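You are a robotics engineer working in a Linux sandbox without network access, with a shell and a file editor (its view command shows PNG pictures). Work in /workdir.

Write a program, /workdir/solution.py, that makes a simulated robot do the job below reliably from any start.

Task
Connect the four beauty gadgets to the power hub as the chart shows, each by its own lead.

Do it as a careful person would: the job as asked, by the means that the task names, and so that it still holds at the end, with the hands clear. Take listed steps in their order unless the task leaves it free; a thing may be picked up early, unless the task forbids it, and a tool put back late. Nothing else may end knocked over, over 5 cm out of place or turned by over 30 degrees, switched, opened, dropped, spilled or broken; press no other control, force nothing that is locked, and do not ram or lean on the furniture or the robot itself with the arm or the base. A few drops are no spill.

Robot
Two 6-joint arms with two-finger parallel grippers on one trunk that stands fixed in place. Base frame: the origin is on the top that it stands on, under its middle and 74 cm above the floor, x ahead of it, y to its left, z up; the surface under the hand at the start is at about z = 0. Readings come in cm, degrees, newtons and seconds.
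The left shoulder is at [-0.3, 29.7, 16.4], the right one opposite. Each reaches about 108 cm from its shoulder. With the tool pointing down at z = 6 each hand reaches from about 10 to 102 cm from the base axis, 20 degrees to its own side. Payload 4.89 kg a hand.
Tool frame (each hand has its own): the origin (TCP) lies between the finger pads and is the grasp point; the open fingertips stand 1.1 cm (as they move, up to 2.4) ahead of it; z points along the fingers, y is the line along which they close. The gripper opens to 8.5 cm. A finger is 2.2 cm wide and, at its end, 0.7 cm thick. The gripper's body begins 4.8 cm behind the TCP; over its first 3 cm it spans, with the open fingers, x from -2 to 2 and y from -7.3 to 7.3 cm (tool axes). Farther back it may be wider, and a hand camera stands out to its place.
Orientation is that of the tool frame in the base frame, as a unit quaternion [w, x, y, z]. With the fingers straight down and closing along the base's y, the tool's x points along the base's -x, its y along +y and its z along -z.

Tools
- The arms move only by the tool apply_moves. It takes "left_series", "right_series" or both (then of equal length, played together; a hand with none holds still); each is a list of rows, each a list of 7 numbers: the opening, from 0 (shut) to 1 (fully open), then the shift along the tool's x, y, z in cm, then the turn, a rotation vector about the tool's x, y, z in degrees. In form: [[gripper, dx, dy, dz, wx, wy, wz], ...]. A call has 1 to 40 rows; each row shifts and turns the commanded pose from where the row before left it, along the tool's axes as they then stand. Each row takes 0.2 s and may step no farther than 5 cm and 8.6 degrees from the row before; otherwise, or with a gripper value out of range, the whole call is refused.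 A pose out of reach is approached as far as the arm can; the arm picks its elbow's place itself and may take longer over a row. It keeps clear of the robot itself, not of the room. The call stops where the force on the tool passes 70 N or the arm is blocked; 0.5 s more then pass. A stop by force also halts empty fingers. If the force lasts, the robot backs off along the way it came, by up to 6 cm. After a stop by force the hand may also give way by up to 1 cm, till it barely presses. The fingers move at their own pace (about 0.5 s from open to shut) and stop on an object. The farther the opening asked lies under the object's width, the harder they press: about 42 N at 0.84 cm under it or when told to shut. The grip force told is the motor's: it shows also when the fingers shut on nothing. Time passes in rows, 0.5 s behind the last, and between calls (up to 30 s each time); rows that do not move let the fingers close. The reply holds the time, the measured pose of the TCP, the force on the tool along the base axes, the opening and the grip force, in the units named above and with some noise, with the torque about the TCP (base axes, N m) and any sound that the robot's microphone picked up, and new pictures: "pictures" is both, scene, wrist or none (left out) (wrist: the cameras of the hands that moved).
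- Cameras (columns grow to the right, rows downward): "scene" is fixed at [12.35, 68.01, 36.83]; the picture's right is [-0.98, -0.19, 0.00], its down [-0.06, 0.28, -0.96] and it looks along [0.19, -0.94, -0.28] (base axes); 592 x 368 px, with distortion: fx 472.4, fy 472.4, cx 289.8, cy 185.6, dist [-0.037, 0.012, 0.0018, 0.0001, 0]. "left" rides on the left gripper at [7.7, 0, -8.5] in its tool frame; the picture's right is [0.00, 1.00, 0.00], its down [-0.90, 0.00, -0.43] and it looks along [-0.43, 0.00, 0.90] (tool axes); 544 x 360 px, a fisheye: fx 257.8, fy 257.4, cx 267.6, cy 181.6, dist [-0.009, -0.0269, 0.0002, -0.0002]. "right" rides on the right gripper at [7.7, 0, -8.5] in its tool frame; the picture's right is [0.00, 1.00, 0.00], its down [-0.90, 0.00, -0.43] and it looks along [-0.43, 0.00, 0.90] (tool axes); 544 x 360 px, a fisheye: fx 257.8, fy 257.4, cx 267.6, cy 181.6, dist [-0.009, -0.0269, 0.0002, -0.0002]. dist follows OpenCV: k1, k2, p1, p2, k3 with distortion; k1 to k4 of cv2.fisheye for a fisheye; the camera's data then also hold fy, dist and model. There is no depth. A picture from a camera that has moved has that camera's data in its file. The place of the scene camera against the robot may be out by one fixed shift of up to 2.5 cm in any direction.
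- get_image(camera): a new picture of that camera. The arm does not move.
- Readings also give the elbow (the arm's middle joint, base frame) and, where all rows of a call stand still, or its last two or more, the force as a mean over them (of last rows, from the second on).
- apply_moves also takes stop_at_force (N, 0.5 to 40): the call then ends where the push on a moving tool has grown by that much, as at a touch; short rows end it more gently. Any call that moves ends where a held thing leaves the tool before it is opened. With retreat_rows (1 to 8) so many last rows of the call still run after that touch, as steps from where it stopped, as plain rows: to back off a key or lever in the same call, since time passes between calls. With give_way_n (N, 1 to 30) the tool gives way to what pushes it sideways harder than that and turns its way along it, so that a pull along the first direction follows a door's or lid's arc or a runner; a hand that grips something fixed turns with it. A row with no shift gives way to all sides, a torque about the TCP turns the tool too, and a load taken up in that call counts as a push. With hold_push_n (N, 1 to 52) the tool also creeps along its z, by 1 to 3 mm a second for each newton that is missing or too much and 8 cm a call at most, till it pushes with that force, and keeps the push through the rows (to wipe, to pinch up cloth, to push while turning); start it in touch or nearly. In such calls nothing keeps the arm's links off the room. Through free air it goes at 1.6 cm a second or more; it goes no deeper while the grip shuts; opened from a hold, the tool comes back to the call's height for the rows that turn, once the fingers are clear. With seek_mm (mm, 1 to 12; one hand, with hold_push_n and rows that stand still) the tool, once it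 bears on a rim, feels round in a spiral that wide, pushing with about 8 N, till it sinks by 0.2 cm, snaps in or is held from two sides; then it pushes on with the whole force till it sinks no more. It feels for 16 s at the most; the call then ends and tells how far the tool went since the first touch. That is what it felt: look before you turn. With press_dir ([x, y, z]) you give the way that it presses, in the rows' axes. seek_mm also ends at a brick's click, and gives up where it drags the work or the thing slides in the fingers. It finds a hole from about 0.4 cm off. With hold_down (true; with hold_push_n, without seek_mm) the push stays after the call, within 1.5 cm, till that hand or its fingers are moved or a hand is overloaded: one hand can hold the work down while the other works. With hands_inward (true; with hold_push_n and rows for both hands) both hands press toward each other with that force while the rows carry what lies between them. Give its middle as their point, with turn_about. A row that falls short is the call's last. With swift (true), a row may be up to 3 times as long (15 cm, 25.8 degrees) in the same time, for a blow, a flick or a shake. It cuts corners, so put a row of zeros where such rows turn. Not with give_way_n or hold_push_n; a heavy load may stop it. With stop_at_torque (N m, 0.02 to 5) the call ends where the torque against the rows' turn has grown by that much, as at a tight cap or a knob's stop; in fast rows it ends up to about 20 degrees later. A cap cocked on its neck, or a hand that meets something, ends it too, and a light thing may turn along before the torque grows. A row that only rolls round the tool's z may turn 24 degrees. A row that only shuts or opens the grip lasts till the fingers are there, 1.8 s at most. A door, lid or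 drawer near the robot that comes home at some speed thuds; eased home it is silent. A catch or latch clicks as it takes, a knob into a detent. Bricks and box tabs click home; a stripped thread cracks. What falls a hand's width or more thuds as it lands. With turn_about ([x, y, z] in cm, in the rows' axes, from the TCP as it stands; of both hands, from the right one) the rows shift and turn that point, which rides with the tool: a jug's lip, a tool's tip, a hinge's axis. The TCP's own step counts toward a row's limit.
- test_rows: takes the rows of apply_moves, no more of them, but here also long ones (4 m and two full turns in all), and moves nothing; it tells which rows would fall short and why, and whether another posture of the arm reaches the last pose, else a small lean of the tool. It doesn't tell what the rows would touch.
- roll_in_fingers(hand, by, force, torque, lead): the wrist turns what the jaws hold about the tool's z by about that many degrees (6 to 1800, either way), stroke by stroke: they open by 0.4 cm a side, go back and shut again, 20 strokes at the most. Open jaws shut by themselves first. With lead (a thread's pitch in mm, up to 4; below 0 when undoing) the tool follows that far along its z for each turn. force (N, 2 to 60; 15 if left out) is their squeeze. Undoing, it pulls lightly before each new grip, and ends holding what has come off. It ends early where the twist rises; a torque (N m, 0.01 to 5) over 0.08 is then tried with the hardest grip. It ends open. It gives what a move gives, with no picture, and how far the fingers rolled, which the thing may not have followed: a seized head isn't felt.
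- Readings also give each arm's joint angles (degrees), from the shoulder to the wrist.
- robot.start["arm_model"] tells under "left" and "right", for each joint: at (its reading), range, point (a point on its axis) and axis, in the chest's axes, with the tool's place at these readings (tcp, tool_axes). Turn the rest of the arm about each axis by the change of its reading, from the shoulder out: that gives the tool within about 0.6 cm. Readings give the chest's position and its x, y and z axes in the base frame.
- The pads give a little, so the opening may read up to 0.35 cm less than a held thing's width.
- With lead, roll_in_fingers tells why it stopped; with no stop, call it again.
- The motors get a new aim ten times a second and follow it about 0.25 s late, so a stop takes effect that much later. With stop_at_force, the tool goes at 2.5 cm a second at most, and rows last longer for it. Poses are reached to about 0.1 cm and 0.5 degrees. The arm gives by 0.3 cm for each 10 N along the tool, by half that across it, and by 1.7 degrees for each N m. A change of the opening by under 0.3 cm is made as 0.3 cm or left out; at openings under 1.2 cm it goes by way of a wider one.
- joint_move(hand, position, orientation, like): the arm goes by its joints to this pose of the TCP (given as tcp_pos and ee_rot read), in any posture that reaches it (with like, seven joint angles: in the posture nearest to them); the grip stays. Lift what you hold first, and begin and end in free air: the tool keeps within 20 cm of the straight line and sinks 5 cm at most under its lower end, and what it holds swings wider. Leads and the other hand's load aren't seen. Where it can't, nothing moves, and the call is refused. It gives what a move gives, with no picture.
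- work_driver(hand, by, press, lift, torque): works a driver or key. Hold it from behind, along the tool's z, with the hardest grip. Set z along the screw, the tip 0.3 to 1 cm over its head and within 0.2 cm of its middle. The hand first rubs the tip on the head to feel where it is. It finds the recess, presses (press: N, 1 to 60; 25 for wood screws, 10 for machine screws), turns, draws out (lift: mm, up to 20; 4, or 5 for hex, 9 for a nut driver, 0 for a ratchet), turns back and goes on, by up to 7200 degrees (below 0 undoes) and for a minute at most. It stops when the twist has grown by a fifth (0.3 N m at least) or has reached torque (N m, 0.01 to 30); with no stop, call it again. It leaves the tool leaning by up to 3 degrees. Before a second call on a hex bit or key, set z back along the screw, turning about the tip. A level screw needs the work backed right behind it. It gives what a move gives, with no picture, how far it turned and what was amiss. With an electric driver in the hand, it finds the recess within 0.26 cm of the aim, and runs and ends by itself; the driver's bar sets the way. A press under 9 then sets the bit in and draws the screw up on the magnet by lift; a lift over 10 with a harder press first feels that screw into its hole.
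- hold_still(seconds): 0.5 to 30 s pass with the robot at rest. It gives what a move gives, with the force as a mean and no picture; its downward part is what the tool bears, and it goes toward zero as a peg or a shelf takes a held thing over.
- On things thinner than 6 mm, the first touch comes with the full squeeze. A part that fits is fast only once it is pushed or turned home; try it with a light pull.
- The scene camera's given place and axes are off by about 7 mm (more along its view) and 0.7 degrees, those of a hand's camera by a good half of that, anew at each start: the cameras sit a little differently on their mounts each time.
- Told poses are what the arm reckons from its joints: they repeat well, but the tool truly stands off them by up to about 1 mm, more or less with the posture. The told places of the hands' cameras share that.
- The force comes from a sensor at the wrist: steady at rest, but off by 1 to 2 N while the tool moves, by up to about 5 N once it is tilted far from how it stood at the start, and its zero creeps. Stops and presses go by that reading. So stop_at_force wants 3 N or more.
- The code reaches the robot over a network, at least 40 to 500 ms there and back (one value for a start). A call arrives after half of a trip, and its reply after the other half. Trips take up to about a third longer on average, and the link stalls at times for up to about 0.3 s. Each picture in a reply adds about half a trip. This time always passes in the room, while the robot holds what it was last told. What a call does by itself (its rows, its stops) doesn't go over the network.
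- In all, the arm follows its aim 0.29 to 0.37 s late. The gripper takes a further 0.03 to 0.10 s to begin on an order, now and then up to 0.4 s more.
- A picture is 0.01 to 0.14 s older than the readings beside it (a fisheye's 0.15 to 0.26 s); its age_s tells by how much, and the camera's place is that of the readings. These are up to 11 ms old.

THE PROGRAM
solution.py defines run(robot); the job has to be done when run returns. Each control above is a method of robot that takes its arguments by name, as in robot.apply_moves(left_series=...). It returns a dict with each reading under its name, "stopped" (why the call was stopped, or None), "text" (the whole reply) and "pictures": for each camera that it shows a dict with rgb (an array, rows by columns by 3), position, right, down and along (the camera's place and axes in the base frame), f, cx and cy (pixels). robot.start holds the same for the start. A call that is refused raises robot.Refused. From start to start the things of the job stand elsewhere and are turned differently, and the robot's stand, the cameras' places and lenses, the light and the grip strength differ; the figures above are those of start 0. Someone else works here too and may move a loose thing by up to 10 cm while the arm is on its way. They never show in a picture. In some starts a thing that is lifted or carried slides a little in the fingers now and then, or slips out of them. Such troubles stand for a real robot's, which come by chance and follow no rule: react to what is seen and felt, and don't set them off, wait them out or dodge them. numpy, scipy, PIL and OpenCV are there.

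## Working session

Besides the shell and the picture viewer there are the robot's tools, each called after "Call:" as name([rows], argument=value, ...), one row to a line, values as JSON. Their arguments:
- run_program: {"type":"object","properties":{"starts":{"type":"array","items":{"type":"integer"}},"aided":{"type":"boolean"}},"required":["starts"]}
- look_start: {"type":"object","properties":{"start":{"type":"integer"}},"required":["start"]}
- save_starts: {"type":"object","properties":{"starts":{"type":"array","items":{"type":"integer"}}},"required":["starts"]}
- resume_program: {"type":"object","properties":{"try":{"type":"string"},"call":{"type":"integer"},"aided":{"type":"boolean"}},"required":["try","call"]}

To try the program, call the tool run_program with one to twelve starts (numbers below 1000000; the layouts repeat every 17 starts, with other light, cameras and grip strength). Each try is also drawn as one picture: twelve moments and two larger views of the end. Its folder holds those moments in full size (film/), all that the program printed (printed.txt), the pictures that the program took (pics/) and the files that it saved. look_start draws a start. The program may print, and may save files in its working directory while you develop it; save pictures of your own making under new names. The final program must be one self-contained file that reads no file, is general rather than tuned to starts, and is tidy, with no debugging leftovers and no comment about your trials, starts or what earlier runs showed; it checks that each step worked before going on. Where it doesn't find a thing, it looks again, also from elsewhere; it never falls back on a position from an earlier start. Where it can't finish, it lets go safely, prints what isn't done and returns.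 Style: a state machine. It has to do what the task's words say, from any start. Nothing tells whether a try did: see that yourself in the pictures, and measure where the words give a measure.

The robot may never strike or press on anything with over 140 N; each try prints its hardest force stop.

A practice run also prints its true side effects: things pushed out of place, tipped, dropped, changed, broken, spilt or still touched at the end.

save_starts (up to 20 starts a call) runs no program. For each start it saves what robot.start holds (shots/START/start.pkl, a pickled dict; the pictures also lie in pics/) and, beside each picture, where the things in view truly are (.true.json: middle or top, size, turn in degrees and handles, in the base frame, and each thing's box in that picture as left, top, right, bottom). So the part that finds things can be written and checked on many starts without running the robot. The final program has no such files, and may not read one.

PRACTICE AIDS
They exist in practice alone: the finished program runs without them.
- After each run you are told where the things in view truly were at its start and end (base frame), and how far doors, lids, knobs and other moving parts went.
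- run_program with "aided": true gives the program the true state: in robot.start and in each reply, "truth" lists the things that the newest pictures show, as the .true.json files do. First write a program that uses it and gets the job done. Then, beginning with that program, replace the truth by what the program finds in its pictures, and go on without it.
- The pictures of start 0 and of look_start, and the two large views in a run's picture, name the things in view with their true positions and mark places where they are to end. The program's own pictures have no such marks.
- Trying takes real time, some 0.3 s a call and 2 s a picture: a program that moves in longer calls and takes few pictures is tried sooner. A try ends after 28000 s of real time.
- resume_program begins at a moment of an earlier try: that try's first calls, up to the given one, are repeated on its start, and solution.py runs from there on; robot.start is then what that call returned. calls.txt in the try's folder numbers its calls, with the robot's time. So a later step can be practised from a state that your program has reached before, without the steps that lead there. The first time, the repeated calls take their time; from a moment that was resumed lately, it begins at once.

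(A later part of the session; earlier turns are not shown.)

```bash
cd /workdir && cat src/00_head.py src/05_debug.py src/40_hand.py
```

```text
"""Connects the four beauty gadgets to the power hub as the chart shows."""
import itertools
from collections import namedtuple

import cv2
import numpy as np
from scipy import ndimage, sparse
from scipy.optimize import least_squares
from scipy.sparse import csgraph
from scipy.spatial.transform import Rotation

# The gripper (cm).
FINGER_HALF_WIDTH = 1.1
FINGER_THICK = 0.7
OPEN_TIP = 1.1
SHUT_TIP = 2.4
FULL_OPENING = 8.5

# A plug is a metal tip, a body and a strain relief; its origin is the middle of the body's front (cm).
Kind = namedtuple("Kind", "name width height body tip relief socket_width socket_height")
BARREL = Kind("barrel", 1.2, 1.2, 2.6, 1.0, 1.0, 0.65, 0.65)
USB_A = Kind("USB-A", 1.8, 1.0, 2.55, 0.95, 1.0, 1.35, 0.6)
USB_C = Kind("USB-C", 1.4, 0.9, 2.5, 0.7, 1.0, 0.95, 0.35)
RELIEF_RADII = (0.38, 0.24)
LEAD_LENGTH = 40.0

# The devices: the base's width and hue (log red/green, log blue/green, against the table), the bay's place
# to the left of the hub's, the ports (place to the left of the face's middle, kind of plug), the upper part
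# (its middle behind and to the left of the face's, its half depth and half width, its top) and the handle
# (its place, the height of the fingertips on it, its width, and the headings, lean and roll of a hand from above).
Model = namedtuple("Model", "name width hue bay ports top handle", defaults=(None,))
Top = namedtuple("Top", "depth across half_depth half_width height")
Handle = namedtuple("Handle", "depth across height width yaws lean roll")
HUB = Model("power hub", 15.6, (-0.09, 0.19), 0.0, ((5.4, BARREL), (1.8, USB_A), (-1.8, BARREL), (-5.4, USB_A)),
            Top(5.0, 0.0, 5.0, 7.8, 6.2))
MIRROR = Model("lit mirror", 9.8, (-0.09, 0.16), 24.3, ((0.0, BARREL),),
               Top(6.3, 0.0, 1.6, 5.1, 20.9), Handle(6.4, 0.0, 15.8, 1.5, (-85.5,), 30.0, -9.2))
DRILL = Model("nail drill", 8.8, (0.30, 0.29), 13.7, ((0.0, BARREL),),
              Top(7.3, -2.2, 1.2, 1.2, 18.8), Handle(7.3, -2.2, 11.1, 1.7, (24.0, 35.0, -30.0), 10.0, 0.0))
WARMER = Model("wax warmer", 9.2, (0.07, 0.54), -13.9, ((0.0, USB_C),),
               Top(5.0, 0.0, 4.2, 4.2, 12.5), Handle(5.0, 0.0, 11.1, 1.95, (0.0, -25.0, 25.0), 10.0, 0.0))
WASHER = Model("brush washer", 9.2, (-0.59, 0.04), -24.5, ((0.0, USB_C),),
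               Top(5.0, 0.0, 4.0, 4.0, 14.2))
MODELS = (HUB, MIRROR, DRILL, WARMER, WASHER)
BASE_DEPTH, BASE_HEIGHT, ROUNDING, PORT_HEIGHT = 10.0, 6.1, 1.3, 2.96

# Behind the devices lies a strip of table between a rail and the wall, and the chart stands on legs over it.
# In cm behind and to the left of the middle of the hub's face:
RAIL, WALL, CHART_EDGE, PAST_CHART = 11.2, 32.5, 16.5, 26.5
CHART_DEPTH, CHART_SLOPE = 8.4, 0.265  # the chart leans back, in a plane that meets the table at this depth
LANE = (22.1, 23.8)       # between these depths the left hand passes both the chart's leg and the wall
HAND_OVER = (22.1, 2.0)   # a place under the chart that both hands reach

# The chart: for each of the hub's ports, the lead and the gadget.
CHART = (("red", MIRROR), ("blue", WARMER), ("black", DRILL), ("yellow", WASHER))

# How the work is done.
LEAN = 15.0            # degrees, of the fingers while they hold a plug
PRESS_LEAN = 4.0       # degrees, of the fingers while they push on the back of a plug's body
HOLD_AT = -1.45        # cm from the front of a plug's body: where the fingertips hold it
SIDE_GAP = 0.45        # cm between each open finger and what it is to take
CORD_ROOM = 0.8        # cm, the width that is allowed for a cord
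CLEAR = 0.008          # the share of the fingers' place that other cords may cover
CARRY_HEIGHT = 4.5     # cm, of the fingertips with a plug
SNAG = 6.0             # N, a pull that means that a lead has caught on something
FIRM = 15.0            # N, a push that is more than a plug's friction in its port
MOST_PUSH = 55.0       # N
STIFFNESS = 26.0       # N/cm, of the arm behind a plug
MOST_TRIES = 10        # at the plugs of one lead
MOST_PRESSES = 6       # on the back of one plug
MOST_MOVES = 7         # of one lead by its cord
MOST_FETCHES = 14      # looks for gadgets that are not in their bays
ARM_RADIUS = 10.0      # cm that the hand keeps from the middle of the other arm's base
ORDER = ("red", "yellow", "black", "blue")  # the outer gadgets first, unless a lead's place is free sooner
PARKED = [55.0, -5.0, 0.0, 45.0, 100.0, 90.0, 0.0]        # the right arm's joints, out of the way
REACHING = [40.0, 0.0, 0.0, 130.0, 25.0, -130.0, 10.0]    # and with the hand level under its wrist
SEARCH = ((0, 0), (0, 0.13), (0, -0.13), (0.13, 0), (-0.13, 0), (0, 0.28), (0, -0.28))
import pickle  #DBG
_N = [0]  #DBG
_LOG = lambda: open("log.txt", "a")  #DBG
def trace(*a): print(f"[{_N[0]}]", *[np.round(x, 2).tolist() if isinstance(x, (np.ndarray, float, np.floating)) else x for x in a], file=_LOG(), flush=True)  #DBG
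def keep(v):  #DBG
    _N[0] += 1  #DBG
    d = dict(v.__dict__); d["rgb"] = v.rgb.astype(np.uint8); d["camera"] = dict(v.camera.__dict__)  #DBG
    pickle.dump(d, open(f"v{_N[0]:03d}.pkl", "wb"))  #DBG


# ---------------------------------------------------------------- moving the hand

class Pose(namedtuple("Pose", "place yaw lean roll", defaults=(0.0,))):
    """A pose of the tool: the TCP, the heading, the fingers' lean toward it and the roll about it."""

    def axes(self):
        return attitude(self.yaw, self.lean, self.roll) @ DOWN

    def carrying(self, points):
        """Where points of the tool frame are."""
        return self.place + points @ self.axes().T

    def shifted(self, by):
        return self._replace(place=self.place + by)

    def raised_to(self, height):
        return self.shifted(UP * (height - self.place[2]))


def pose_of(place, axes, near=0.0):
    """The pose with these tool axes, its heading counted within half a turn of another."""
    yaw, pitch, roll = Rotation.from_matrix(axes @ DOWN).as_euler("ZYX", degrees=True)
    return Pose(place, near + wrap(yaw - near), -pitch, roll)


def fingertips_at(place, yaw, lean, roll=0.0):
    """The pose that puts the nearly shut fingertips at a place."""
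    pose = Pose(np.asarray(place, float), yaw, lean, roll)
    return pose.shifted(-SHUT_TIP * pose.axes()[:, 2])


def on_table(place, yaw, lean, height=0.13):
    """The pose over a place with the lowest corner of the fingertips at a height, within the wrist's range."""
    dip = FINGER_HALF_WIDTH * abs(np.sin(np.radians(lean)))
    return fingertips_at(place * [1, 1, 0] + UP * (height + dip), (yaw + 235) % 360 - 235, lean)


def arc(plugs, cord, length, yaw, lean):
    """Poses that lift a cord from the table in an arc about its plugs, till that length of it hangs over them."""
    radius, angles = np.linalg.norm((cord - plugs)[:2]), np.linspace(0, np.pi / 2, 7)
    heights = radius * np.sin(angles) + (length + 3.5 - radius) * (angles / angles[-1]) ** 7
    return [on_table(plugs + (cord - plugs) * np.cos(angle), yaw, lean, height)
            for angle, height in zip(angles, heights)]


def hand_hull(opening):
    """Points on the outside of the fingers, the gripper's body, the camera and the wrist (tool frame)."""
    half = opening / 2
    side = [(x, half + y, z) for x in (-1.1, 1.1) for y, z in ((0, 2.4), (0.8, 2.4), (1.3, 1.0), (1.3, -0.5))]
    side += [(x, y, z) for x in (-2, 2) for y, z in ((half + 2.3, -1.3), (half / 2 + 4.4, -3.4), (7, -5.3), (7, -7.5))]
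    points = side + [(x, -y, z) for x, y, z in side]
    points += [(7.7 + x, y, -8.5 + z) for x in (-2, 2.5) for y in (-2.5, 2.5) for z in (-2.5, 1.5)]
    points += [(-6, y, z) for y in (-2, 2) for z in (-12.7, -8.3)]
    wrist = [np.roll(ring(z, radius), -1, 1) for z, radius in ((-8, 4), (-13, 4), (-19, 5), (-30, 4.3))]
    return np.vstack([points] + wrist)


class Hand:
    """One hand, moved through poses in the base frame. It keeps track of the pose that it was last told."""

    def __init__(self, robot, side):
        self.robot, self.side, self.reply = robot, side, robot.start
        self.camera = Camera(robot.start, side)
        self.place, self.axes = self.measured()
        self.yaw, self.opening = 0.0, FULL_OPENING
        self.snaps = 0

    def measured(self):
        return np.array(self.reply[self.side + "_tcp_pos"], float), axes_of(self.reply[self.side + "_ee_rot"])

    def force(self):
        return np.array(self.reply.get(self.side + "_mean force", self.reply[self.side + "_wrist_force"]), float)

    def was_stopped(self):
        return bool(self.reply["stopped"])

    def width(self):
        return float(self.reply[self.side + "_width"])

    def pose(self):
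        return pose_of(self.place, self.axes, self.yaw)

    def path(self, goals, step, turn):
        poses, last = [], self.pose()
        for goal in goals:
            swing = np.abs(np.subtract(goal[1:], last[1:])).sum()
            count = int(max(1, np.ceil(np.linalg.norm(goal.place - last.place) / step), np.ceil(swing / turn)))
            for share in np.arange(1, count + 1) / count:
                poses.append(Pose(*(a + share * (b - a) for a, b in zip(last, goal))))
            last = goal
        return poses

    def rows(self, poses):
        rows, place, axes = [], self.place, self.axes
        for pose in poses:
            change = np.append((pose.place - place) @ axes, np.degrees(rotvec_of(axes.T @ pose.axes())))
            rows.append([self.opening / FULL_OPENING] + change.round(5).tolist())
            place, axes = pose.place, pose.axes()
        return rows

    def reaches(self, *goals):
        rows = self.rows(self.path(goals, 60.0, 90.0))
        return "every row is in reach" in self.robot.test_rows(**{self.side + "_series": rows})["text"]

    def move(self, *goals, opening=None, step=4.0, turn=8.0, rest=0, loaded=False, **options):
        """Goes through the poses and rests there for some rows. False if it was stopped or fell short."""
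        if opening is not None:
            self.opening = float(np.clip(opening, 0, FULL_OPENING))
        poses = self.path(goals, step, turn)
        poses += [poses[-1] if poses else self.pose()] * rest
        pictures = options.pop("pictures", "none")
        while poses:
            now, poses = poses[:40], poses[40:]
            self.reply = self.robot.apply_moves(**{self.side + "_series": self.rows(now)}, **options,
                                                pictures="none" if poses else pictures)
            text = self.reply["text"]
            self.snaps += any(line.startswith("heard") and "snap" in line for line in text.splitlines())
            trace("call", str(self.reply["stopped"]).replace("the force on the tool", "force")[15:85], [l[:110] for l in text.splitlines() if not l.startswith(("time_s", "left_", "right_", "chest", "stop"))], self.measured()[0].round(1)) if self.reply["stopped"] or "leant" in text or "out of reach" in text or "heard" in text and "heard: snap\n" not in text + "\n" else 0  #DBG
            place, axes = self.measured()
            if self.reply["stopped"] or "out of reach" in text:
                self.yaw = min(now, key=lambda pose: np.linalg.norm(pose.axes() - axes)).yaw
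                self.place, self.axes = place, axes
                return False
            self.place, self.axes, self.yaw = now[-1].place, now[-1].axes(), now[-1].yaw
            if not loaded:
                self.place = self.place + 0.3 * (place - self.place)
                self.axes = self.axes @ turned(0.3 * rotvec_of(self.axes.T @ axes))
        return True

    def grip(self, opening):
        self.move(opening=opening, rest=2, loaded=True)
        return self.width()

    def look(self, *goals, **options):
        """Moves, comes to rest and takes a picture."""
        self.move(*goals, rest=2, pictures="wrist", **options)
        pictures = self.reply.get("pictures") or {}
        if self.side not in pictures or self.reply["stopped"]:
            pictures = self.robot.get_image(camera=self.side)["pictures"]
        view = View(pictures[self.side], self.camera, self.width())
        keep(view)  #DBG
        return view

    def swing(self, pose, like):
        """Goes to a pose by the joints, in the posture nearest to the given joint angles."""
        orientation = np.roll(Rotation.from_matrix(pose.axes()).as_quat(), 1)
        self.reply = self.robot.joint_move(hand=self.side, position=pose.place.tolist(),
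                                           orientation=orientation.tolist(), like=like)
        (self.place, self.axes), self.yaw = self.measured(), pose.yaw

    def pose_at(self, angles):
        """The tool's pose at given joint angles."""
        model = self.robot.start["arm_model"][self.side]
        axes, shift = np.eye(3), np.array(self.robot.start["chest position"], float)
        for angle, at, axis, point in zip(angles, model["at"], model["axis"], np.array(model["point"])):
            turn = turned(np.radians(angle - at) * np.array(axis))
            shift, axes = shift + axes @ (point - turn @ point), axes @ turn
        return pose_of(shift + axes @ model["tcp"], axes @ np.array(model["tool_axes"]).T)

    def camera_at(self, place, lean, yaw=0.0):
        """The pose that puts the camera at a place."""
        pose = Pose(np.asarray(place, float), yaw, lean)
        return pose.shifted(-pose.axes() @ self.camera.told_place)
```

```bash
cd /workdir && sed -n 1,330p src/50_job.py
```

```text
# ---------------------------------------------------------------- the job

class Job:
    """The state machine. Each state is a method that returns the next state, or None at the end."""

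    def __init__(self, robot):
        self.robot, self.hand, self.right = robot, Hand(robot, "left"), Hand(robot, "right")
        self.devices = {model: Device(model) for model in MODELS}
        self.hub = self.devices[HUB]
        self.leads = [Lead(colour, self.hub, number, self.devices[gadget]) for number, (colour, gadget) in enumerate(CHART)]
        self.leads.sort(key=lambda lead: ORDER.index(lead.colour))
        self.ends = [end for lead in self.leads for end in lead.ends]
        self.plan, self.missed, self.port_lost = None, [], False
        self.lead = self.moved = self.laid = self.hanging = None
        self.end = self.plug = self.held = self.way = self.taken_at = self.entered = None
        self.row = self.stray = None
        self.pokes = self.presses = self.fetches = 0

    def run(self):
        state = self.make_room
        try:
            while state is not None:
                state = state()
        except self.robot.Refused as refusal:
            print("The robot refused a move:", refusal)
        self.finish()

    # ---- where things are

    def front(self):
        return self.row.place[0]

    def bay(self, model):
        return Device(model, self.row.at(across=model.bay))

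    def strays(self):
        """The gadgets without a plug that are not in their bays."""
        return [end.device for end in self.ends if end.device is not self.hub and not end.taken and not (
            end.device.is_found() and np.linalg.norm(end.device.place - self.bay(end.device.model).place) < 2.5)]

    def others_lying(self, lead):
        return [other for other in self.leads if other is not lead and other.is_loose() and other.line is not None]

    def blockers(self, lead):
        """The loose leads that this one would cover."""
        return [other for other in self.others_lying(lead)
                if other.moves < MOST_MOVES and gap_to(lead.loop(), other.line[::5]) < 2.0]

    def is_clear(self, pose, opening):
        """Whether the hand keeps off the devices, the plugs in them and the other arm."""
        points = pose.carrying(hand_hull(opening))
        plugs = [end.plug().at(along) for end in self.ends if end.taken for along in (-1, -2, -3)]
        other_arm = self.robot.start["arm_model"]["right"]["point"][0]
        return not (any(device.is_found() and device.holds(points, 0.25).any() for device in self.devices.values())
                    or any(np.linalg.norm(points - place, axis=1).min() < 1.3 for place in plugs)
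                    or np.linalg.norm((points - other_arm)[:, :2], axis=1).min() < ARM_RADIUS)

    def has_room(self, pose):
        """Whether the hand and the wrist keep off the wall, and wholly on one side of the chart."""
        depth, across, height = (pose.carrying(hand_hull(4.5)) - self.row.at(height=0.0)).T
        behind = (depth - CHART_DEPTH - CHART_SLOPE * height)[across < CHART_EDGE + 1]
        return depth.max() < WALL - 1 and (np.all(behind > 2) or np.all(behind < -1))

    def look_from(self, pose):
        """Lifts the empty hand clear of the cords, opens it and takes a picture from a pose."""
        now = self.hand.pose()
        if now.place[2] < 9:
            self.hand.move(now.raised_to(10.0))
        return self.hand.look(pose, opening=FULL_OPENING)

    def look_down(self, place, height):
        """A view from above a place, or from as near to that as the arm gets."""
        easy, nearest = self.front() - 17, min(place[0], self.front() - 11)
        for x in np.append(np.arange(nearest, easy, 4.0), max(nearest, easy)):
            pose = self.hand.camera_at([x, np.clip(place[1], -42, 32), height], -17.0)
            if x >= easy or self.is_clear(pose, FULL_OPENING) and self.hand.reaches(pose):
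                return self.look_from(pose)

    def look_at_face(self, place):
        """A view from the front, with a place on a device's face between the fingers."""
        return self.look_from(Pose(np.array([max(place[0] - 13, 27.0), max(place[1], -39.0), 15.0]), 0.0, 22.0))

    def look_along(self, x, offsets):
        """Views from high above, in a row along the devices."""
        ys = self.row.place[1] + np.array(offsets)
        return [self.look_down((x, y), 33.0) for y in ys[::1 if self.hand.place[1] > ys.mean() else -1]]

    def table_plan(self, views):
        return Plan(views, (-4.0, -54.0), (self.front() - 0.3, 44.0))

    def shows_home(self, end, view):
        """Whether the view shows the plug where it went home."""
        plug = end.plug().refine([view], SEATED)
        trace("   seated", str(end), plug.fit, plug.place - end.port(), plug.yaw()) if plug.fit < 0.5 or np.linalg.norm(plug.place - end.port()) > 0.35 else 0  #DBG
        return plug.fit > 0.3 and np.linalg.norm(plug.place - end.port()) < 0.6

    # ---- states: getting ready

    def make_room(self):
        """Takes the right arm up and out of the way: the left one reaches everything."""
        self.hand.move(Pose(np.array([32.0, 10.0, 32.0]), 0.0, 0.0))
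        self.right.move(Pose(np.array([42.0, self.right.place[1], 45.0]), 0.0, 0.0))
        self.right.swing(self.right.pose_at(PARKED), PARKED)
        return self.calibrate

    def calibrate(self):
        views = [self.look_from(self.hand.camera_at([24.0, y, 31.0], -15.0)) for y in (10.0, -10.0, -28.0)]
        misfit = calibrate(views)
        learn_table_colour(views)
        trace("calibrate", misfit, self.hand.camera.error, self.hand.reply["right_elbow"])  #DBG
        return self.find_devices

    def find_devices(self):
        """Looks at the faces for free ports, also for those whose plugs were missed."""
        shift = np.array(SEARCH[self.fetches % len(SEARCH)]) * 25 * (self.stray is None)
        views = [self.look_from(Pose(np.append(shift + (28.0, y), 15.0), 0.0, 22.0)) for y in (-34.0, -14.0, 8.0)]
        found = {end.device: None for end in self.ends if not end.taken or end in self.missed}
        found = {device: find_device(views, device.model) for device in found}
        if self.row is None and found[self.hub]:
            places = [seen.place - [0, seen.model.bay, 0] for seen in found.values() if seen]
            self.row = Device(HUB, np.median(places, 0))
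        for device, seen in found.items():
            if self.row and not seen:
                seen = find_device([self.look_at_face(self.bay(device.model).place)], device.model)
            trace(device.model.name, seen and (seen.place.round(2).tolist(), round(seen.yaw, 1), round(seen.score, 2)))  #DBG
            if seen:
                device.place, device.yaw = seen.place, seen.yaw
            elif device is not self.hub and all(end.device is not device for end in self.missed):
                device.place = None
        for end in self.missed:
            likeness = port_near(self.look_at_face(end.port()), end.port(), end.device.yaw, end.kind)[1]
            end.taken, end.home = likeness < 0.8, False
            trace("MISSED", str(end), "taken", end.taken)  #DBG
        self.port_lost = False
        if self.row and not self.strays():
            return self.survey
        self.fetches += 1
        if self.fetches > MOST_FETCHES:
            return self.row and self.survey
        if self.row is None:
            return self.find_devices
        if not all(device.is_found() for device in self.strays()):
            return self.search_behind
        self.stray = next((device for device in self.strays() if device.model.handle), None)
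        return self.bring_home if self.stray else self.survey

    # ---- states: bringing a gadget back to its bay

    def search_behind(self):
        """Looks along the strip behind the rail, from its left end, for the nearest of the missing gadgets."""
        hand, row, self.stray = self.hand, self.row, None
        over_row = Pose(row.at(-2.5, 32.5, 36.0), -45.0, 15.0)
        if hand.place[0] < row.at(RAIL)[0]:
            hand.move(over_row)
        views = [self.look_from(hand.camera_at(row.at(23.0, 41.5, 35.0), 20.0, -95.0))]
        corners = row.at(RAIL, -32.0)[:2], row.at(WALL - 0.5, 36.0)[:2]
        found = [find_by_outline(views, device.model, *corners) for device in self.strays() if device.model.handle]
        if any(found) and self.fetches <= MOST_FETCHES:
            nearest = max(filter(None, found), key=lambda device: device.place[1])
            across = max(nearest.place[1] - row.place[1] + 21, CHART_EDGE + 14)
            views.append(hand.look(hand.camera_at(row.at(23.5, across, 28.0), 20.0, -95.0)))
            self.stray = find_by_outline(views, nearest.model, *corners)
        if self.stray is None:
            hand.move(hand.pose().raised_to(36.0), over_row)
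            return self.find_devices
        self.fetches += 1
        depth, across, _ = self.stray.handle() - row.place
        if self.top_holds() or across > PAST_CHART + 2:
            return self.bring_home
        in_reach = across > HAND_OVER[1] + 1.2 or across > HAND_OVER[1] - 2 and depth > LANE[0] - 1.2
        return self.draw_out if in_reach else self.hand_over

    def top_holds(self):
        """The hand's poses on the stray gadget from above, where it is and in its bay; None if there is no room."""
        pairs = zip(self.stray.top_holds(), self.bay(self.stray.model).top_holds())
        return next((pair for pair in pairs if all(map(self.has_room, pair))), None)

    def move_stray(self, hand, opening, way_in, way_on):
        """Takes the stray gadget by its handle at the end of one way, sets it down at the end of another,
        and draws the open fingers back from it. Where it meets something, it is carried back to be set down."""
        width, hold = self.stray.model.handle.width, way_in[-1]
        hand.move(way_in[0], opening=opening, step=3.0)
        if hand.move(*way_in[1:], step=1.0, rest=1, stop_at_force=8):
            if abs(hand.grip(0.0) - width) < 0.4:
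                trace("holding", self.stray.model.name, hold.place, hand.width(), hand.force())  #DBG
                hand.move(hold.shifted(0.4 * UP), step=0.2, rest=1, loaded=True)
                trace("  lifted", hand.width(), hand.force())  #DBG
                way = hand.path(way_on, 1.5, 8.0)
                if not hand.move(*way, loaded=True, stop_at_force=14) and hand.width() > width - 0.6:
                    back = way[int(np.argmin([np.linalg.norm(pose.place - hand.place) for pose in way]))::-1]
                    trace("  CARRY STOPPED", hand.measured()[0], hand.width(), hand.force())  #DBG
                    hand.move(*itertools.takewhile(lambda pose: pose.place[2] > hold.place[2] + 2, back),
                              rest=1, loaded=True, stop_at_force=20)
                trace("  there", hand.measured()[0], hand.width(), hand.force())  #DBG
                if hand.width() > width - 0.6:
                    hand.move(hand.pose().raised_to(hold.place[2]), step=0.4, rest=1, stop_at_force=20)
                trace("  down", hand.measured()[0], hand.width(), hand.force())  #DBG
            else: trace("BAD HOLD", hand.width())  #DBG
            hand.grip(width + 1.6)
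        hand.move(hand.pose().shifted(-7 * hand.axes[:, 2]), step=1.5, stop_at_force=12)

    def hand_over(self):
        """The right hand reaches through under the chart and moves the gadget to where the left one gets at it."""
        right, handle = self.right, self.stray.handle()

        def at(place, raised=0.0):
            turn = np.clip(place[1] - self.row.place[1] + 1.5, -8, 8)
            return on_table(place + [0.8, 0, 0], turn - 180, -84.0, handle[2] + raised)

        outside = at(handle * [0, 1, 0] + [self.front() + 4, 0, 0], 0.8)
        right.swing(outside.shifted(12 * UP), REACHING)
        self.move_stray(right, 5.5, [outside, at(handle - [4, 0, 0], 0.2), at(handle)],
                        [at(self.row.at(*HAND_OVER), 0.4)])
        outside = right.pose().shifted([outside.place[0] - right.place[0], 0, 0.5])
        right.move(outside, outside.shifted([-3, -3, 12]), step=2.0)
        right.swing(right.pose_at(PARKED), PARKED)
        return self.search_behind

    def draw_out(self):
        """Reaches along the strip and carries the gadget out from behind the chart.

        Where the handle is too near the chart's leg, the shutting fingers draw it into the hand's lane.
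        """
        hand, row = self.hand, self.row
        (depth, across, _), height = self.stray.handle() - row.place, self.stray.model.handle.height
        past = 0.8 if self.stray.model is WARMER else 1.8

        def at(depth, across, raised=0.0):
            return on_table(row.at(depth, across) + past * heading(-98.0), -98.0, 52.0, height + raised)

        near, far, end = np.clip(depth, LANE[0] * (across < CHART_EDGE), LANE[1]), LANE[1], PAST_CHART
        way_in = [at(far, max(end, across + 9), 8.0), at(far - 0.3, across + 9, 1.0), at(near + 0.4, across + 3, 0.2), at(near, across)]
        self.move_stray(hand, 2 * abs(near - depth) + 4.5, way_in,
                        [at(far, across, 1.0), at(far, across + 0.5, 3.2), at(far, end, 3.2)])
        if hand.place[1] < way_in[0].place[1]:
            hand.move(way_in[0], step=2.0, stop_at_force=12)
        hand.move(hand.pose().raised_to(28.0))
        return self.search_behind

    def bring_home(self):
        """Takes the gadget from above, carries it past the chart to the front of the row and slides it into its bay."""
        hand, stray, holds = self.hand, self.stray, self.top_holds()

        def past_chart(pose):
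            depth, across, _ = pose.place - self.row.place
            return pose.shifted([0, max(0.0, PAST_CHART - across) * (depth > RAIL), 0])

        if holds:
            hold, home = holds
            above = hold.shifted(-(stray.model.top.height - hold.place[2] + 6) * hold.axes()[:, 2])
            out, before = past_chart(hold.shifted(4 * UP)), home.shifted([-11.5, 0, 4])
            across = before.shifted([0, out.place[1] - before.place[1], 0])
            over = (BASE_HEIGHT if stray.model is MIRROR else MIRROR.top.height) - 2
            over *= UP * (stray.place[0] > self.row.at(BASE_DEPTH / 2)[0])
            way_on = [hold.shifted(1.5 * UP), out, out.shifted(over), across.shifted(over), across, before,
                      home.shifted([-8, 0, 1.6]), home.shifted([-3, 0, 1.5]), home.shifted([-0.3, 0, 0.5])]
            hand.move(hand.pose().raised_to(max(hand.place[2], 28.0)), past_chart(above).raised_to(28.0))
            self.move_stray(hand, 4.5, [past_chart(above), above, hold], way_on)
        out = past_chart(hand.pose())
        high = out.raised_to(max(out.place[2], 28.0))
        hand.move(out, high, Pose(np.array([self.front() - 8, *high.place[1:]]), 0.0, 10.0), step=3.0)
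        return self.find_devices

    # ---- states: choosing what to do next

    def survey(self):
        """Checks the plugs that are in and finds the leads that are not; looks on where it misses one."""
        self.plan = self.table_plan(self.look_along(self.front() - 16, (28, 10, -8, -26)))
        for end in self.ends:
            if end.home or end.taken and end in self.missed:
                view = self.plan.view_of(np.array([end.plug().at(0, side) for side in (-1, 1)]))
                seen = view and self.shows_home(end, view) or self.shows_home(end, self.look_down(end.port(), 22.0))
                if end.home and not seen:
                    self.missed.append(end)
                    self.port_lost = True
                end.home = seen
        if self.port_lost:
            return self.find_devices
        self.missed = []
        for x in (self.front() - 30, self.front() - 11, None):
            leads = [lead for lead in self.leads if lead.open_ends()]
            for lead in leads:
                lead.find(self.plan)
            trace("seen", *[f"{l.colour[:3]}[{'-' if l.line is None else round(len(l.line)*STEP)}]" + "".join(f"{p.kind.name[-1]}({p.middle()[0]:.0f},{p.middle()[1]:.0f},{p.yaw():.0f})" for p in l.plugs) for l in leads])  #DBG
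            if x is None or all(lead.is_found() for lead in leads):
                return self.choose
            self.plan = self.table_plan(self.plan.views + self.look_along(x, (37, 19, 1, -17, -35)))

    def awkwardness(self, lead, plug):
        """How far it is from easy to begin a loose lead with this plug; 0 if it is easy."""
        cost = max(0.0, abs(plug.yaw()) - 40) / 10 + 2 * way_in(self.plan, plug)[1]
        if len(lead.plugs) < 2:
            return cost + 1.0
        order = 1 if plug is lead.plugs[0] else -1
        mate, (port, mate_port) = lead.plugs[::order][1], lead.ports()[::order]
        return (cost + max(0.0, np.linalg.norm(port - plug.place) - 14) / 2
                + max(0.0, np.linalg.norm(mate_port - mate.place) - 19) / 2
                + max(0.0, 4 - order * (port[1] - mate.place[1])))

    def lies_ready(self, lead):
        """Whether a loose lead can be plugged in from where it lies, without disturbing another."""
        if not lead.plugs:
            return False
        awkward = min(self.awkwardness(lead, plug) for plug in lead.plugs)
        if lead is self.laid:
            return awkward < 2.5 * lead.moves + 4
        swept = list(lead.line) + lead.loop()
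        return awkward < 1 and all(gap_to(swept, other.line[::5]) > 1.5 for other in self.others_lying(lead))

    def choose(self):
        """Keeps to one lead till it is in: clears its place, lays it before its ports, and plugs it in."""
        leads = [lead for lead in self.leads if lead.open_ends() and lead.line is not None and len(lead.ports()) == 2
                 and lead.tries < MOST_TRIES and (lead.plugs or lead.moves < MOST_MOVES)]
        if not leads:
            return None
        lead = min(leads, key=lambda lead: (lead.is_loose(), lead is not self.lead, bool(self.blockers(lead))))
        self.lead = lead
        if lead.is_loose() and self.blockers(lead):
            self.moved = self.blockers(lead)[-1]
            return self.take_cord
        if lead.moves < MOST_MOVES and not (self.lies_ready(lead) if lead.is_loose() else lead.plugs):
            self.moved = lead
            return self.take_cord
        self.plug = min(lead.plugs, key=lambda plug: self.awkwardness(lead, plug))
        return self.inspect

    # ---- states: moving a lead by its cord
```

```bash
cd /workdir && sed -n 330,660p src/50_job.py
```

```text
    def take_cord(self):
        """Takes the cord where nothing else lies and lifts it till the free plugs hang from the fingers.

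        A lead that is to be plugged in next is taken a little off its middle, so that its plugs land apart.
        """
        hand, lead = self.hand, self.moved
        lead.moves += 1
        was = lead.line[lead.handle()]
        plan = self.table_plan(self.plan.views + [self.look_down(was + [3, 0, 0], 22.0)])
        lead.find(plan)
        trace("== move", lead.colour, "for", self.lead.colour, "handle", was[:2].round(), "moves", lead.moves)  #DBG
        if lead.line is None or np.linalg.norm(lead.line - was, axis=1).min() > 1.5:
            trace("GONE")  #DBG
            return self.survey
        opening, aside = CORD_ROOM + 2 * SIDE_GAP, 1.8 * (lead is self.lead and lead.is_loose())
        for (index, tangent), lean, turn in itertools.product(lead.holds(plan, aside), (0, 15, -15), (0, 180)):
            legs = np.array([index, (len(lead.line) - index) * lead.is_loose()])
            plugs = np.average(lead.line[[8, -8]], 0, legs ** 2.0)
            length = STEP * legs.max() + lead.is_loose() * (LEAD_LENGTH - STEP * len(lead.line)) / 2
            path = arc(plugs, lead.line[index], length, tangent + turn, lean)
            if all(self.is_clear(pose, opening) for pose in path) and hand.reaches(path[0].shifted(8 * UP), *path[::3]):
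                break
        else:
            trace("NO HOLD")  #DBG
            return self.survey
        hand.move(path[0].raised_to(hand.place[2]), path[0].shifted(2 * UP), opening=opening)
        landed = hand.move(path[0], step=0.5, stop_at_force=SNAG)
        width = hand.grip(0.0)
        trace("cord", index, len(lead.line), path[0].place, round(path[0].yaw), lean, landed, "w", width)  #DBG
        self.hanging = length, (-90 if lead.is_loose() else 180) + turn
        if 0.03 < width < 0.5:
            if hand.move(*path[1:], step=2.0, stop_at_force=SNAG):
                return self.lay_cord
            hand.move(*[pose for pose in path[:0:-1] if pose.place[2] < hand.place[2]], step=2.0)
        hand.grip(opening)
        return self.survey

    def landings(self, lead, ends):
        """Places to lay the plugs for these ends, the best first: clear of other cords, and near their ports."""
        aim = (ends[0].port() if len(ends) == 1 else np.mean(lead.ports(), 0)) * [1, 1, 0] - [9.5, 0, 0]
        xs, ys = grid(np.arange(-5.4, 3.31, 0.3), np.linspace(-1, 1, 41) * (2.6 if len(ends) == 1 else 5.5))
        room, others = np.stack([xs, ys, 0 * xs], -1), self.plan.leads - self.plan.masks[lead.colour]

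        def cost(place):
            distance = np.linalg.norm(place - aim) * (0.8 if lead is self.lead else 0.3)
            crowding = 300 * self.plan.at(others, place + room).mean()
            return distance + crowding + (self.in_the_way(lead, place) if len(ends) == 2 else 0.0)

        return sorted((np.array([self.front() - gap, y, 0.0])
                       for gap in (7.0, 9.5, 12.0, 14.5) for y in np.arange(-42.0, 35.0)), key=cost)

    def in_the_way(self, lead, place):
        """How much a loose lead would be in the way of the others if its plugs lay at a place."""
        shape, others = place + [(x, y, 0) for x in range(-17, 4, 4) for y in (-4, 0, 4)], self.others_lying(lead)
        cost = sum(12.0 for other in others if gap_to(other.line[::5], shape) < 1.0)
        if lead is self.lead:
            return cost
        return 2 * cost + sum(100.0 if other is self.lead else 6.0 for other in others if gap_to(other.loop(), shape) < 3.0)

    def lay_cord(self):
        """Sets the hanging plugs down and draws the cord back from them, so that they point at the devices."""
        hand, lead, (length, yaw) = self.hand, self.moved, self.hanging
        for place, lean in itertools.product(self.landings(lead, lead.open_ends())[:80], (0, 15, -15)):
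            path = [pose.shifted(0.5 * UP) for pose in arc(place, place - [0.83 * length, 0, 0], length, yaw, lean)[::-1]]
            if all(self.is_clear(pose, 2.0) for pose in path[::3]) and hand.reaches(*path[::3]):
                break
        else:
            trace("NO LANDING")  #DBG
            path = [hand.pose(), hand.pose().raised_to(3.5)]
        trace("lay at", place[:2].round(), lean, "w", hand.width())  #DBG
        if hand.move(path[0], step=2.0, rest=3, stop_at_force=SNAG):
            hand.move(*path[1:], step=1.5, stop_at_force=SNAG)
            self.laid = lead
        else:
            hand.move(hand.pose().raised_to(5.0), step=2.0, stop_at_force=SNAG)
        hand.grip(CORD_ROOM + 2 * SIDE_GAP)
        return self.survey

    # ---- states: taking a plug

    def inspect(self):
        """Looks at the chosen plug from straight above, and again from just over the hold."""
        lead, was = self.lead, self.plug.middle()
        lead.tries += 1
        trace("==", lead.colour, "plug at", was[:2].round(), "try", lead.tries)  #DBG
        view = self.look_down(was - [2, 0, 0], 22.0)
        plan = Plan([view], was - 13, (min(was[0] + 13, self.front() - 0.3), was[1] + 13))
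        plugs = [plug for plug in lead.plugs_on(plan)
                 if np.linalg.norm(plug.middle() - was) < (1.0 if lead.is_loose() else 5.0)]
        if not plugs:
            trace("GONE")  #DBG
            return self.survey
        plug = plugs[0]
        lead.plugs = [plug if other is self.plug else other for other in lead.plugs]
        self.plug, self.way = plug, way_in(plan, plug)[0]
        opening = max(end.kind.width for end in lead.open_ends()) + 2 * SIDE_GAP
        poses = [on_table(plug.at(HOLD_AT), plug.yaw(), LEAN, height) for height in (5.2, 0.13)]
        if not (all(self.is_clear(pose, opening) for pose in poses) and self.hand.reaches(*poses)):
            trace("NO HOLD")  #DBG
            self.moved = lead
            return self.take_cord
        close = self.hand.look(poses[0].shifted(2 * UP), poses[0], opening=opening)
        plug.refine([view, close], PROPPED)
        trace("plug", plug.kind.name, plug.place, "ypr", Rotation.from_matrix(plug.axes).as_euler("ZYX", degrees=True).round().tolist(), "fit", plug.fit, "way", self.way)  #DBG
        return self.grasp if plug.fit > 0.3 else self.survey

    def grasp(self):
        """Comes down where no cord lies, slides forward along the plug to the hold, and shuts the fingers.

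        The width between the fingers tells which plug of the lead it is.
        """
        hand, lead, plug, opening = self.hand, self.lead, self.plug, self.hand.opening
        raised = plug.middle()[2] - plug.kind.height / 2
        hold = on_table(plug.at(HOLD_AT), plug.yaw(), LEAN, 0.13 + max(0.0, raised - 0.5))
        down = on_table(plug.at(HOLD_AT - self.way), plug.yaw(), LEAN)
        if not self.is_clear(down, opening):
            down = hold
        hand.move(down.raised_to(hand.place[2]), down.shifted(2 * UP), step=2.5)
        landed = hand.move(down, hold, step=0.5, rest=1, stop_at_force=8)
        if np.linalg.norm(hand.place - hold.place) > 0.4:
            trace("NOT LANDED", hand.place - hold.place)  #DBG
            return self.survey
        width = hand.grip(0.0)
        ends = sorted(lead.open_ends(), key=lambda end: abs(end.port()[1] - plug.place[1]))
        if len(lead.plugs) == 2:
            ends.sort(key=lambda end: end.port()[1], reverse=plug is lead.plugs[0])
        flat = [end for end in ends if abs(width - end.kind.width + 0.03) < 0.14]
        on_edge = [end for end in ends if abs(width - end.kind.height) < 0.14]
        trace("grasp", landed, "width", width, "raised", raised, *map(str, flat[:1]))  #DBG
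        if not flat + on_edge:
            hand.grip(opening)
            return self.survey
        self.end, self.taken_at = (flat + on_edge)[0], hand.pose()
        front, pitch = plug.place, plug.pitch()
        if raised < 0.18 and abs(pitch) < 6:
            front, pitch = front * [1, 1, 0] + UP * self.end.kind.height / 2, 0.0
        self.hold(front, attitude(self.taken_at.yaw, pitch))
        return self.carry if flat else self.put_down

    def hold(self, front, axes):
        """Notes how a plug with this pose sits between the shut fingers."""
        place, tool = self.hand.measured()
        self.held = Plug(self.end.colour, self.end.kind, (front - place) @ tool * [1, 0, 1], tool.T @ axes)

    def lift(self):
        """Draws the held plug back from under any cord and lifts it. False if it is caught on something."""
        start = self.hand.pose()
        back = -heading(start.yaw) * self.is_clear(start.shifted(-1.5 * heading(start.yaw)), self.hand.width())
        path = [start.shifted(1.5 * back + height * UP) for height in (0.6, CARRY_HEIGHT)]
        if abs(start.yaw) > 30 and path[-1].place[0] > self.front() - 10:
            path.append(path[-1].shifted([self.front() - 10 - path[-1].place[0], 0, 0]))
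        return self.hand.move(*path, step=1.5, stop_at_force=SNAG)

    def put_down(self):
        """Lays the held plug on a free place, pointing at the devices; one that is held on edge is tipped over."""
        hand = self.hand
        if hand.place[2] < self.taken_at.place[2] + 1:
            self.lift()
        else:
            hand.move(hand.pose().shifted([-2.5, 0, 0]), hand.pose().shifted([-4, 0, 2]), step=1.5, stop_at_force=2 * SNAG)
        on_edge = hand.width() < self.held.kind.width - 0.25
        roll, height = ((-1) ** self.lead.tries * 40.0, 1.9) if on_edge else (0.0, 0.6)
        poses = (fingertips_at(place + UP * height, 0.0, LEAN, roll) for place in self.landings(self.lead, [self.end]))
        goal = next(pose for pose in poses if self.is_clear(pose, 3.0))
        trace("PUT DOWN", goal.place, "on edge", on_edge)  #DBG
        hand.move(goal.raised_to(hand.place[2]), step=2.0, stop_at_force=SNAG)
        hand.move(hand.pose().raised_to(goal.place[2]), step=0.5, stop_at_force=SNAG)
        hand.grip(self.held.kind.width + 1.2)
        hand.move(hand.pose().shifted(-4 * hand.axes[:, 2]), step=1.5)
        return self.survey

    # ---- states: plugging in

    def held_plug(self):
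        place, axes = self.hand.measured()
        return Plug(self.held.colour, self.held.kind, place + axes @ self.held.place, axes @ self.held.axes)

    def before_port(self, gap, across=0.0, up=0.0):
        """The tool's pose with the plug level and its tip this far in front of its port."""
        yaw = self.end.device.yaw
        place = self.end.port() + attitude(yaw) @ [-gap - self.held.kind.tip, across, up]
        pose = Pose(place, yaw, float(np.degrees(np.arctan2(self.held.axes[2, 0], -self.held.axes[0, 0]))))
        return pose.shifted(-pose.axes() @ self.held.place)

    def depth(self):
        """How far the held plug's tip is behind the device's face, unless it has slid in the fingers."""
        return float((self.held_plug().at(self.held.kind.tip) - self.end.port()) @ heading(self.end.device.yaw))

    def carry(self):
        over = self.before_port(3.0).raised_to(self.taken_at.place[2] + CARRY_HEIGHT)
        self.pokes = self.presses = 0
        return self.align if self.lift() and self.hand.move(over, step=2.0, stop_at_force=SNAG) else self.put_down

    def align(self):
        """Holds the plug before its port, and sees in one picture how it sits in the fingers and where the port is."""
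        hand, end = self.hand, self.end
        view = hand.look(self.before_port(1.1), step=0.7, stop_at_force=2 * SNAG)
        if hand.width() < end.kind.height - 0.3:
            trace("DROPPED", hand.width())  #DBG
            hand.grip(2.0)
            return self.survey
        thought = self.held_plug()
        plug = thought.copy()
        plug.in_hand = True
        plug.refine([view], IN_HAND, (0.6, 0.35, 0.2))
        shift = plug.at(end.kind.tip) - thought.at(end.kind.tip)
        window = (end.kind.width / 2 - 0.05, end.kind.socket_height / 2 + 0.25)
        port, likeness = port_near(view, end.port(), end.device.yaw, end.kind, (0.35, 0.8), window)
        port = view.at_height(view.project(port), PORT_HEIGHT)
        trace("align w", hand.width(), "mid", (plug.middle() - thought.middle())[2], "tip", shift[2], "pitch", plug.pitch(), "fit", plug.fit, "port", port[:2], (port - end.port())[:2], likeness)  #DBG
        if likeness < 0.55 or hand.was_stopped():
            self.port_lost = True
            return self.put_down
        end.device.place = end.device.place + port - end.port()
        if plug.fit < 0.3 or abs(shift[2]) > 0.6 or abs(hand.width() - end.kind.width) > 0.2:
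            return self.put_down
        if abs(plug.middle()[2] - thought.middle()[2]) > 0.16:
            self.hold(plug.place, plug.axes)
        return self.insert

    def push(self, aim, gives_up):
        """Pushes toward the port in steps, giving way sideways. True if the plug was heard to snap home."""
        hand, into = self.hand, heading(self.end.device.yaw)
        snaps, home, force = hand.snaps, False, 0.0
        log = []  #DBG
        for _ in range(12):
            moved = hand.move(aim, step=0.25, rest=2, loaded=True, stop_at_force=35)
            if force < FIRM:
                self.entered = self.depth()
            force = -float(hand.force() @ into)
            log.append(f"{self.depth():.2f}/{force:.0f}" + "!" * (hand.snaps > snaps))  #DBG
            if home or not moved or force > MOST_PUSH - 3 or hand.snaps == snaps and gives_up(force, self.depth()):
                break
            home = hand.snaps > snaps
            step = 0.2 if home else min(0.35, (MOST_PUSH - force) / STIFFNESS)
            aim = aim.shifted(into * step + (hand.force() + force * into) / 70)
        trace("  push", self.pokes, *log, (self.held_plug().at(self.end.kind.tip) - self.end.port())[1:], hand.force()[1:].round())  #DBG
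        hand.move(hand.pose()._replace(place=hand.measured()[0]), step=0.5, rest=1, loaded=True)
        return hand.snaps > snaps

    def insert(self):
        """Pushes the plug in. Where its tip meets the face, it tries again a little to one side."""
        end, ready = self.end, self.before_port(0.35, *SEARCH[self.pokes])
        self.hand.move(ready, step=0.5, rest=1, stop_at_force=2 * SNAG)
        if self.push(ready.shifted(heading(ready.yaw) * 0.75),
                     lambda force, depth: force > 21 and (depth < 0.25 or depth > self.entered + 0.2) or depth > 4):
            self.note_home(self.depth() - end.kind.tip - 0.3)
            return self.release
        if 0.25 < self.entered < 3:
            return self.press_home
        self.pokes += 1
        self.hand.move(self.before_port(0.6, *SEARCH[self.pokes - 1]), step=0.5)
        return self.align if self.pokes < len(SEARCH) else self.put_down

    def press_home(self):
        """The plug is part of the way in but slides in the fingers: they take it behind its body and push there."""
        hand, end, kind, yaw = self.hand, self.end, self.end.kind, self.end.device.yaw
        self.presses += 1
        tip = end.port() + heading(yaw) * self.entered
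        hand.grip(kind.width + 0.8)
        view = hand.look(fingertips_at(tip - heading(yaw) * 3.5 + 3.5 * UP, yaw, LEAN), step=1.0)
        plug = max((Plug(end.colour, kind, tip - axes[:, 0] * kind.tip, axes).refine([view], IN_PORT, about=0.6 * kind.tip)
                    for axes in (attitude(yaw, droop) for droop in (0, 7, 14))), key=lambda plug: plug.fit)
        trace("PRESS HOME", self.entered, "fit", plug.fit, "yaw", plug.yaw(), "droop", plug.pitch(), plug.at(kind.tip) - end.port())  #DBG
        if plug.fit < 0.3:
            return self.survey
        entered = float((plug.at(kind.tip) - end.port()) @ heading(yaw))
        hull = hand_hull(0.0)
        lean = next(lean for lean in np.arange(PRESS_LEAN, 90) if not end.device.holds(
            fingertips_at(end.plug().at(-kind.body - 1, 0, -0.7), yaw, lean).carrying(hull), 0.25).any())
        behind = fingertips_at(plug.at(-kind.body - 1.35, 0, -0.7), yaw, lean + plug.pitch())
        hand.move(behind.shifted(2 * UP), behind, step=0.7, stop_at_force=SNAG)
        trace("  lean", lean, hand.measured()[0] - behind.place)  #DBG
        if 0.4 < hand.grip(0.0) < kind.width + 0.2:
            self.hold(plug.place, attitude(yaw, plug.pitch()))
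            level = self.before_port(-entered)
            hand.move(level, step=0.3, rest=1, stop_at_force=2 * SNAG)
            trace("  relief", hand.width(), hand.force())  #DBG
            if self.push(level.shifted(heading(yaw) * 0.5), lambda force, depth: depth > entered + 1.3):
                self.note_home(entered - kind.tip + 0.2)
        else: trace("  relief MISSED", hand.width())  #DBG
        self.entered = entered
        return self.release if end.home or self.presses == MOST_PRESSES else self.press_home

    def note_home(self, slid):
        """Notes that the plug is home, and that the push may have slid its device back, as far as the rail."""
        device, self.end.home = self.end.device, True
        device.place = device.at(max(0.0, min(slid, self.front() + 0.15 - device.place[0])))

    def release(self):
        """Lets go of the plug in its port, and goes on to the lead's other plug if that is still to do."""
        hand, lead = self.hand, self.lead
        self.end.taken = True
        hand.grip(self.end.kind.width + 0.8)
        hand.move(hand.pose().shifted(-3 * hand.axes[:, 2]), step=1.0)
        lead.plugs = [plug for plug in lead.plugs if plug is not self.plug]
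        if not (lead.plugs and lead.open_ends()):
            return self.survey
        self.plug = lead.plugs[0]
        return self.inspect

    def finish(self):
        """Sets down what the hand may still hold, leaves it open and clear, and tells what is not done."""
        hand = self.hand
        if hand.opening == 0:
            hand.move(hand.pose().raised_to(3.0), step=1.0, stop_at_force=SNAG)
            hand.grip(hand.width() + 1.0)
        hand.move(hand.pose().raised_to(max(hand.place[2], 22.0)))
        hand.grip(FULL_OPENING)
        for end in self.ends:
            if not end.home:
                print("Not done:", end)


def run(robot):
    Job(robot).run()
```

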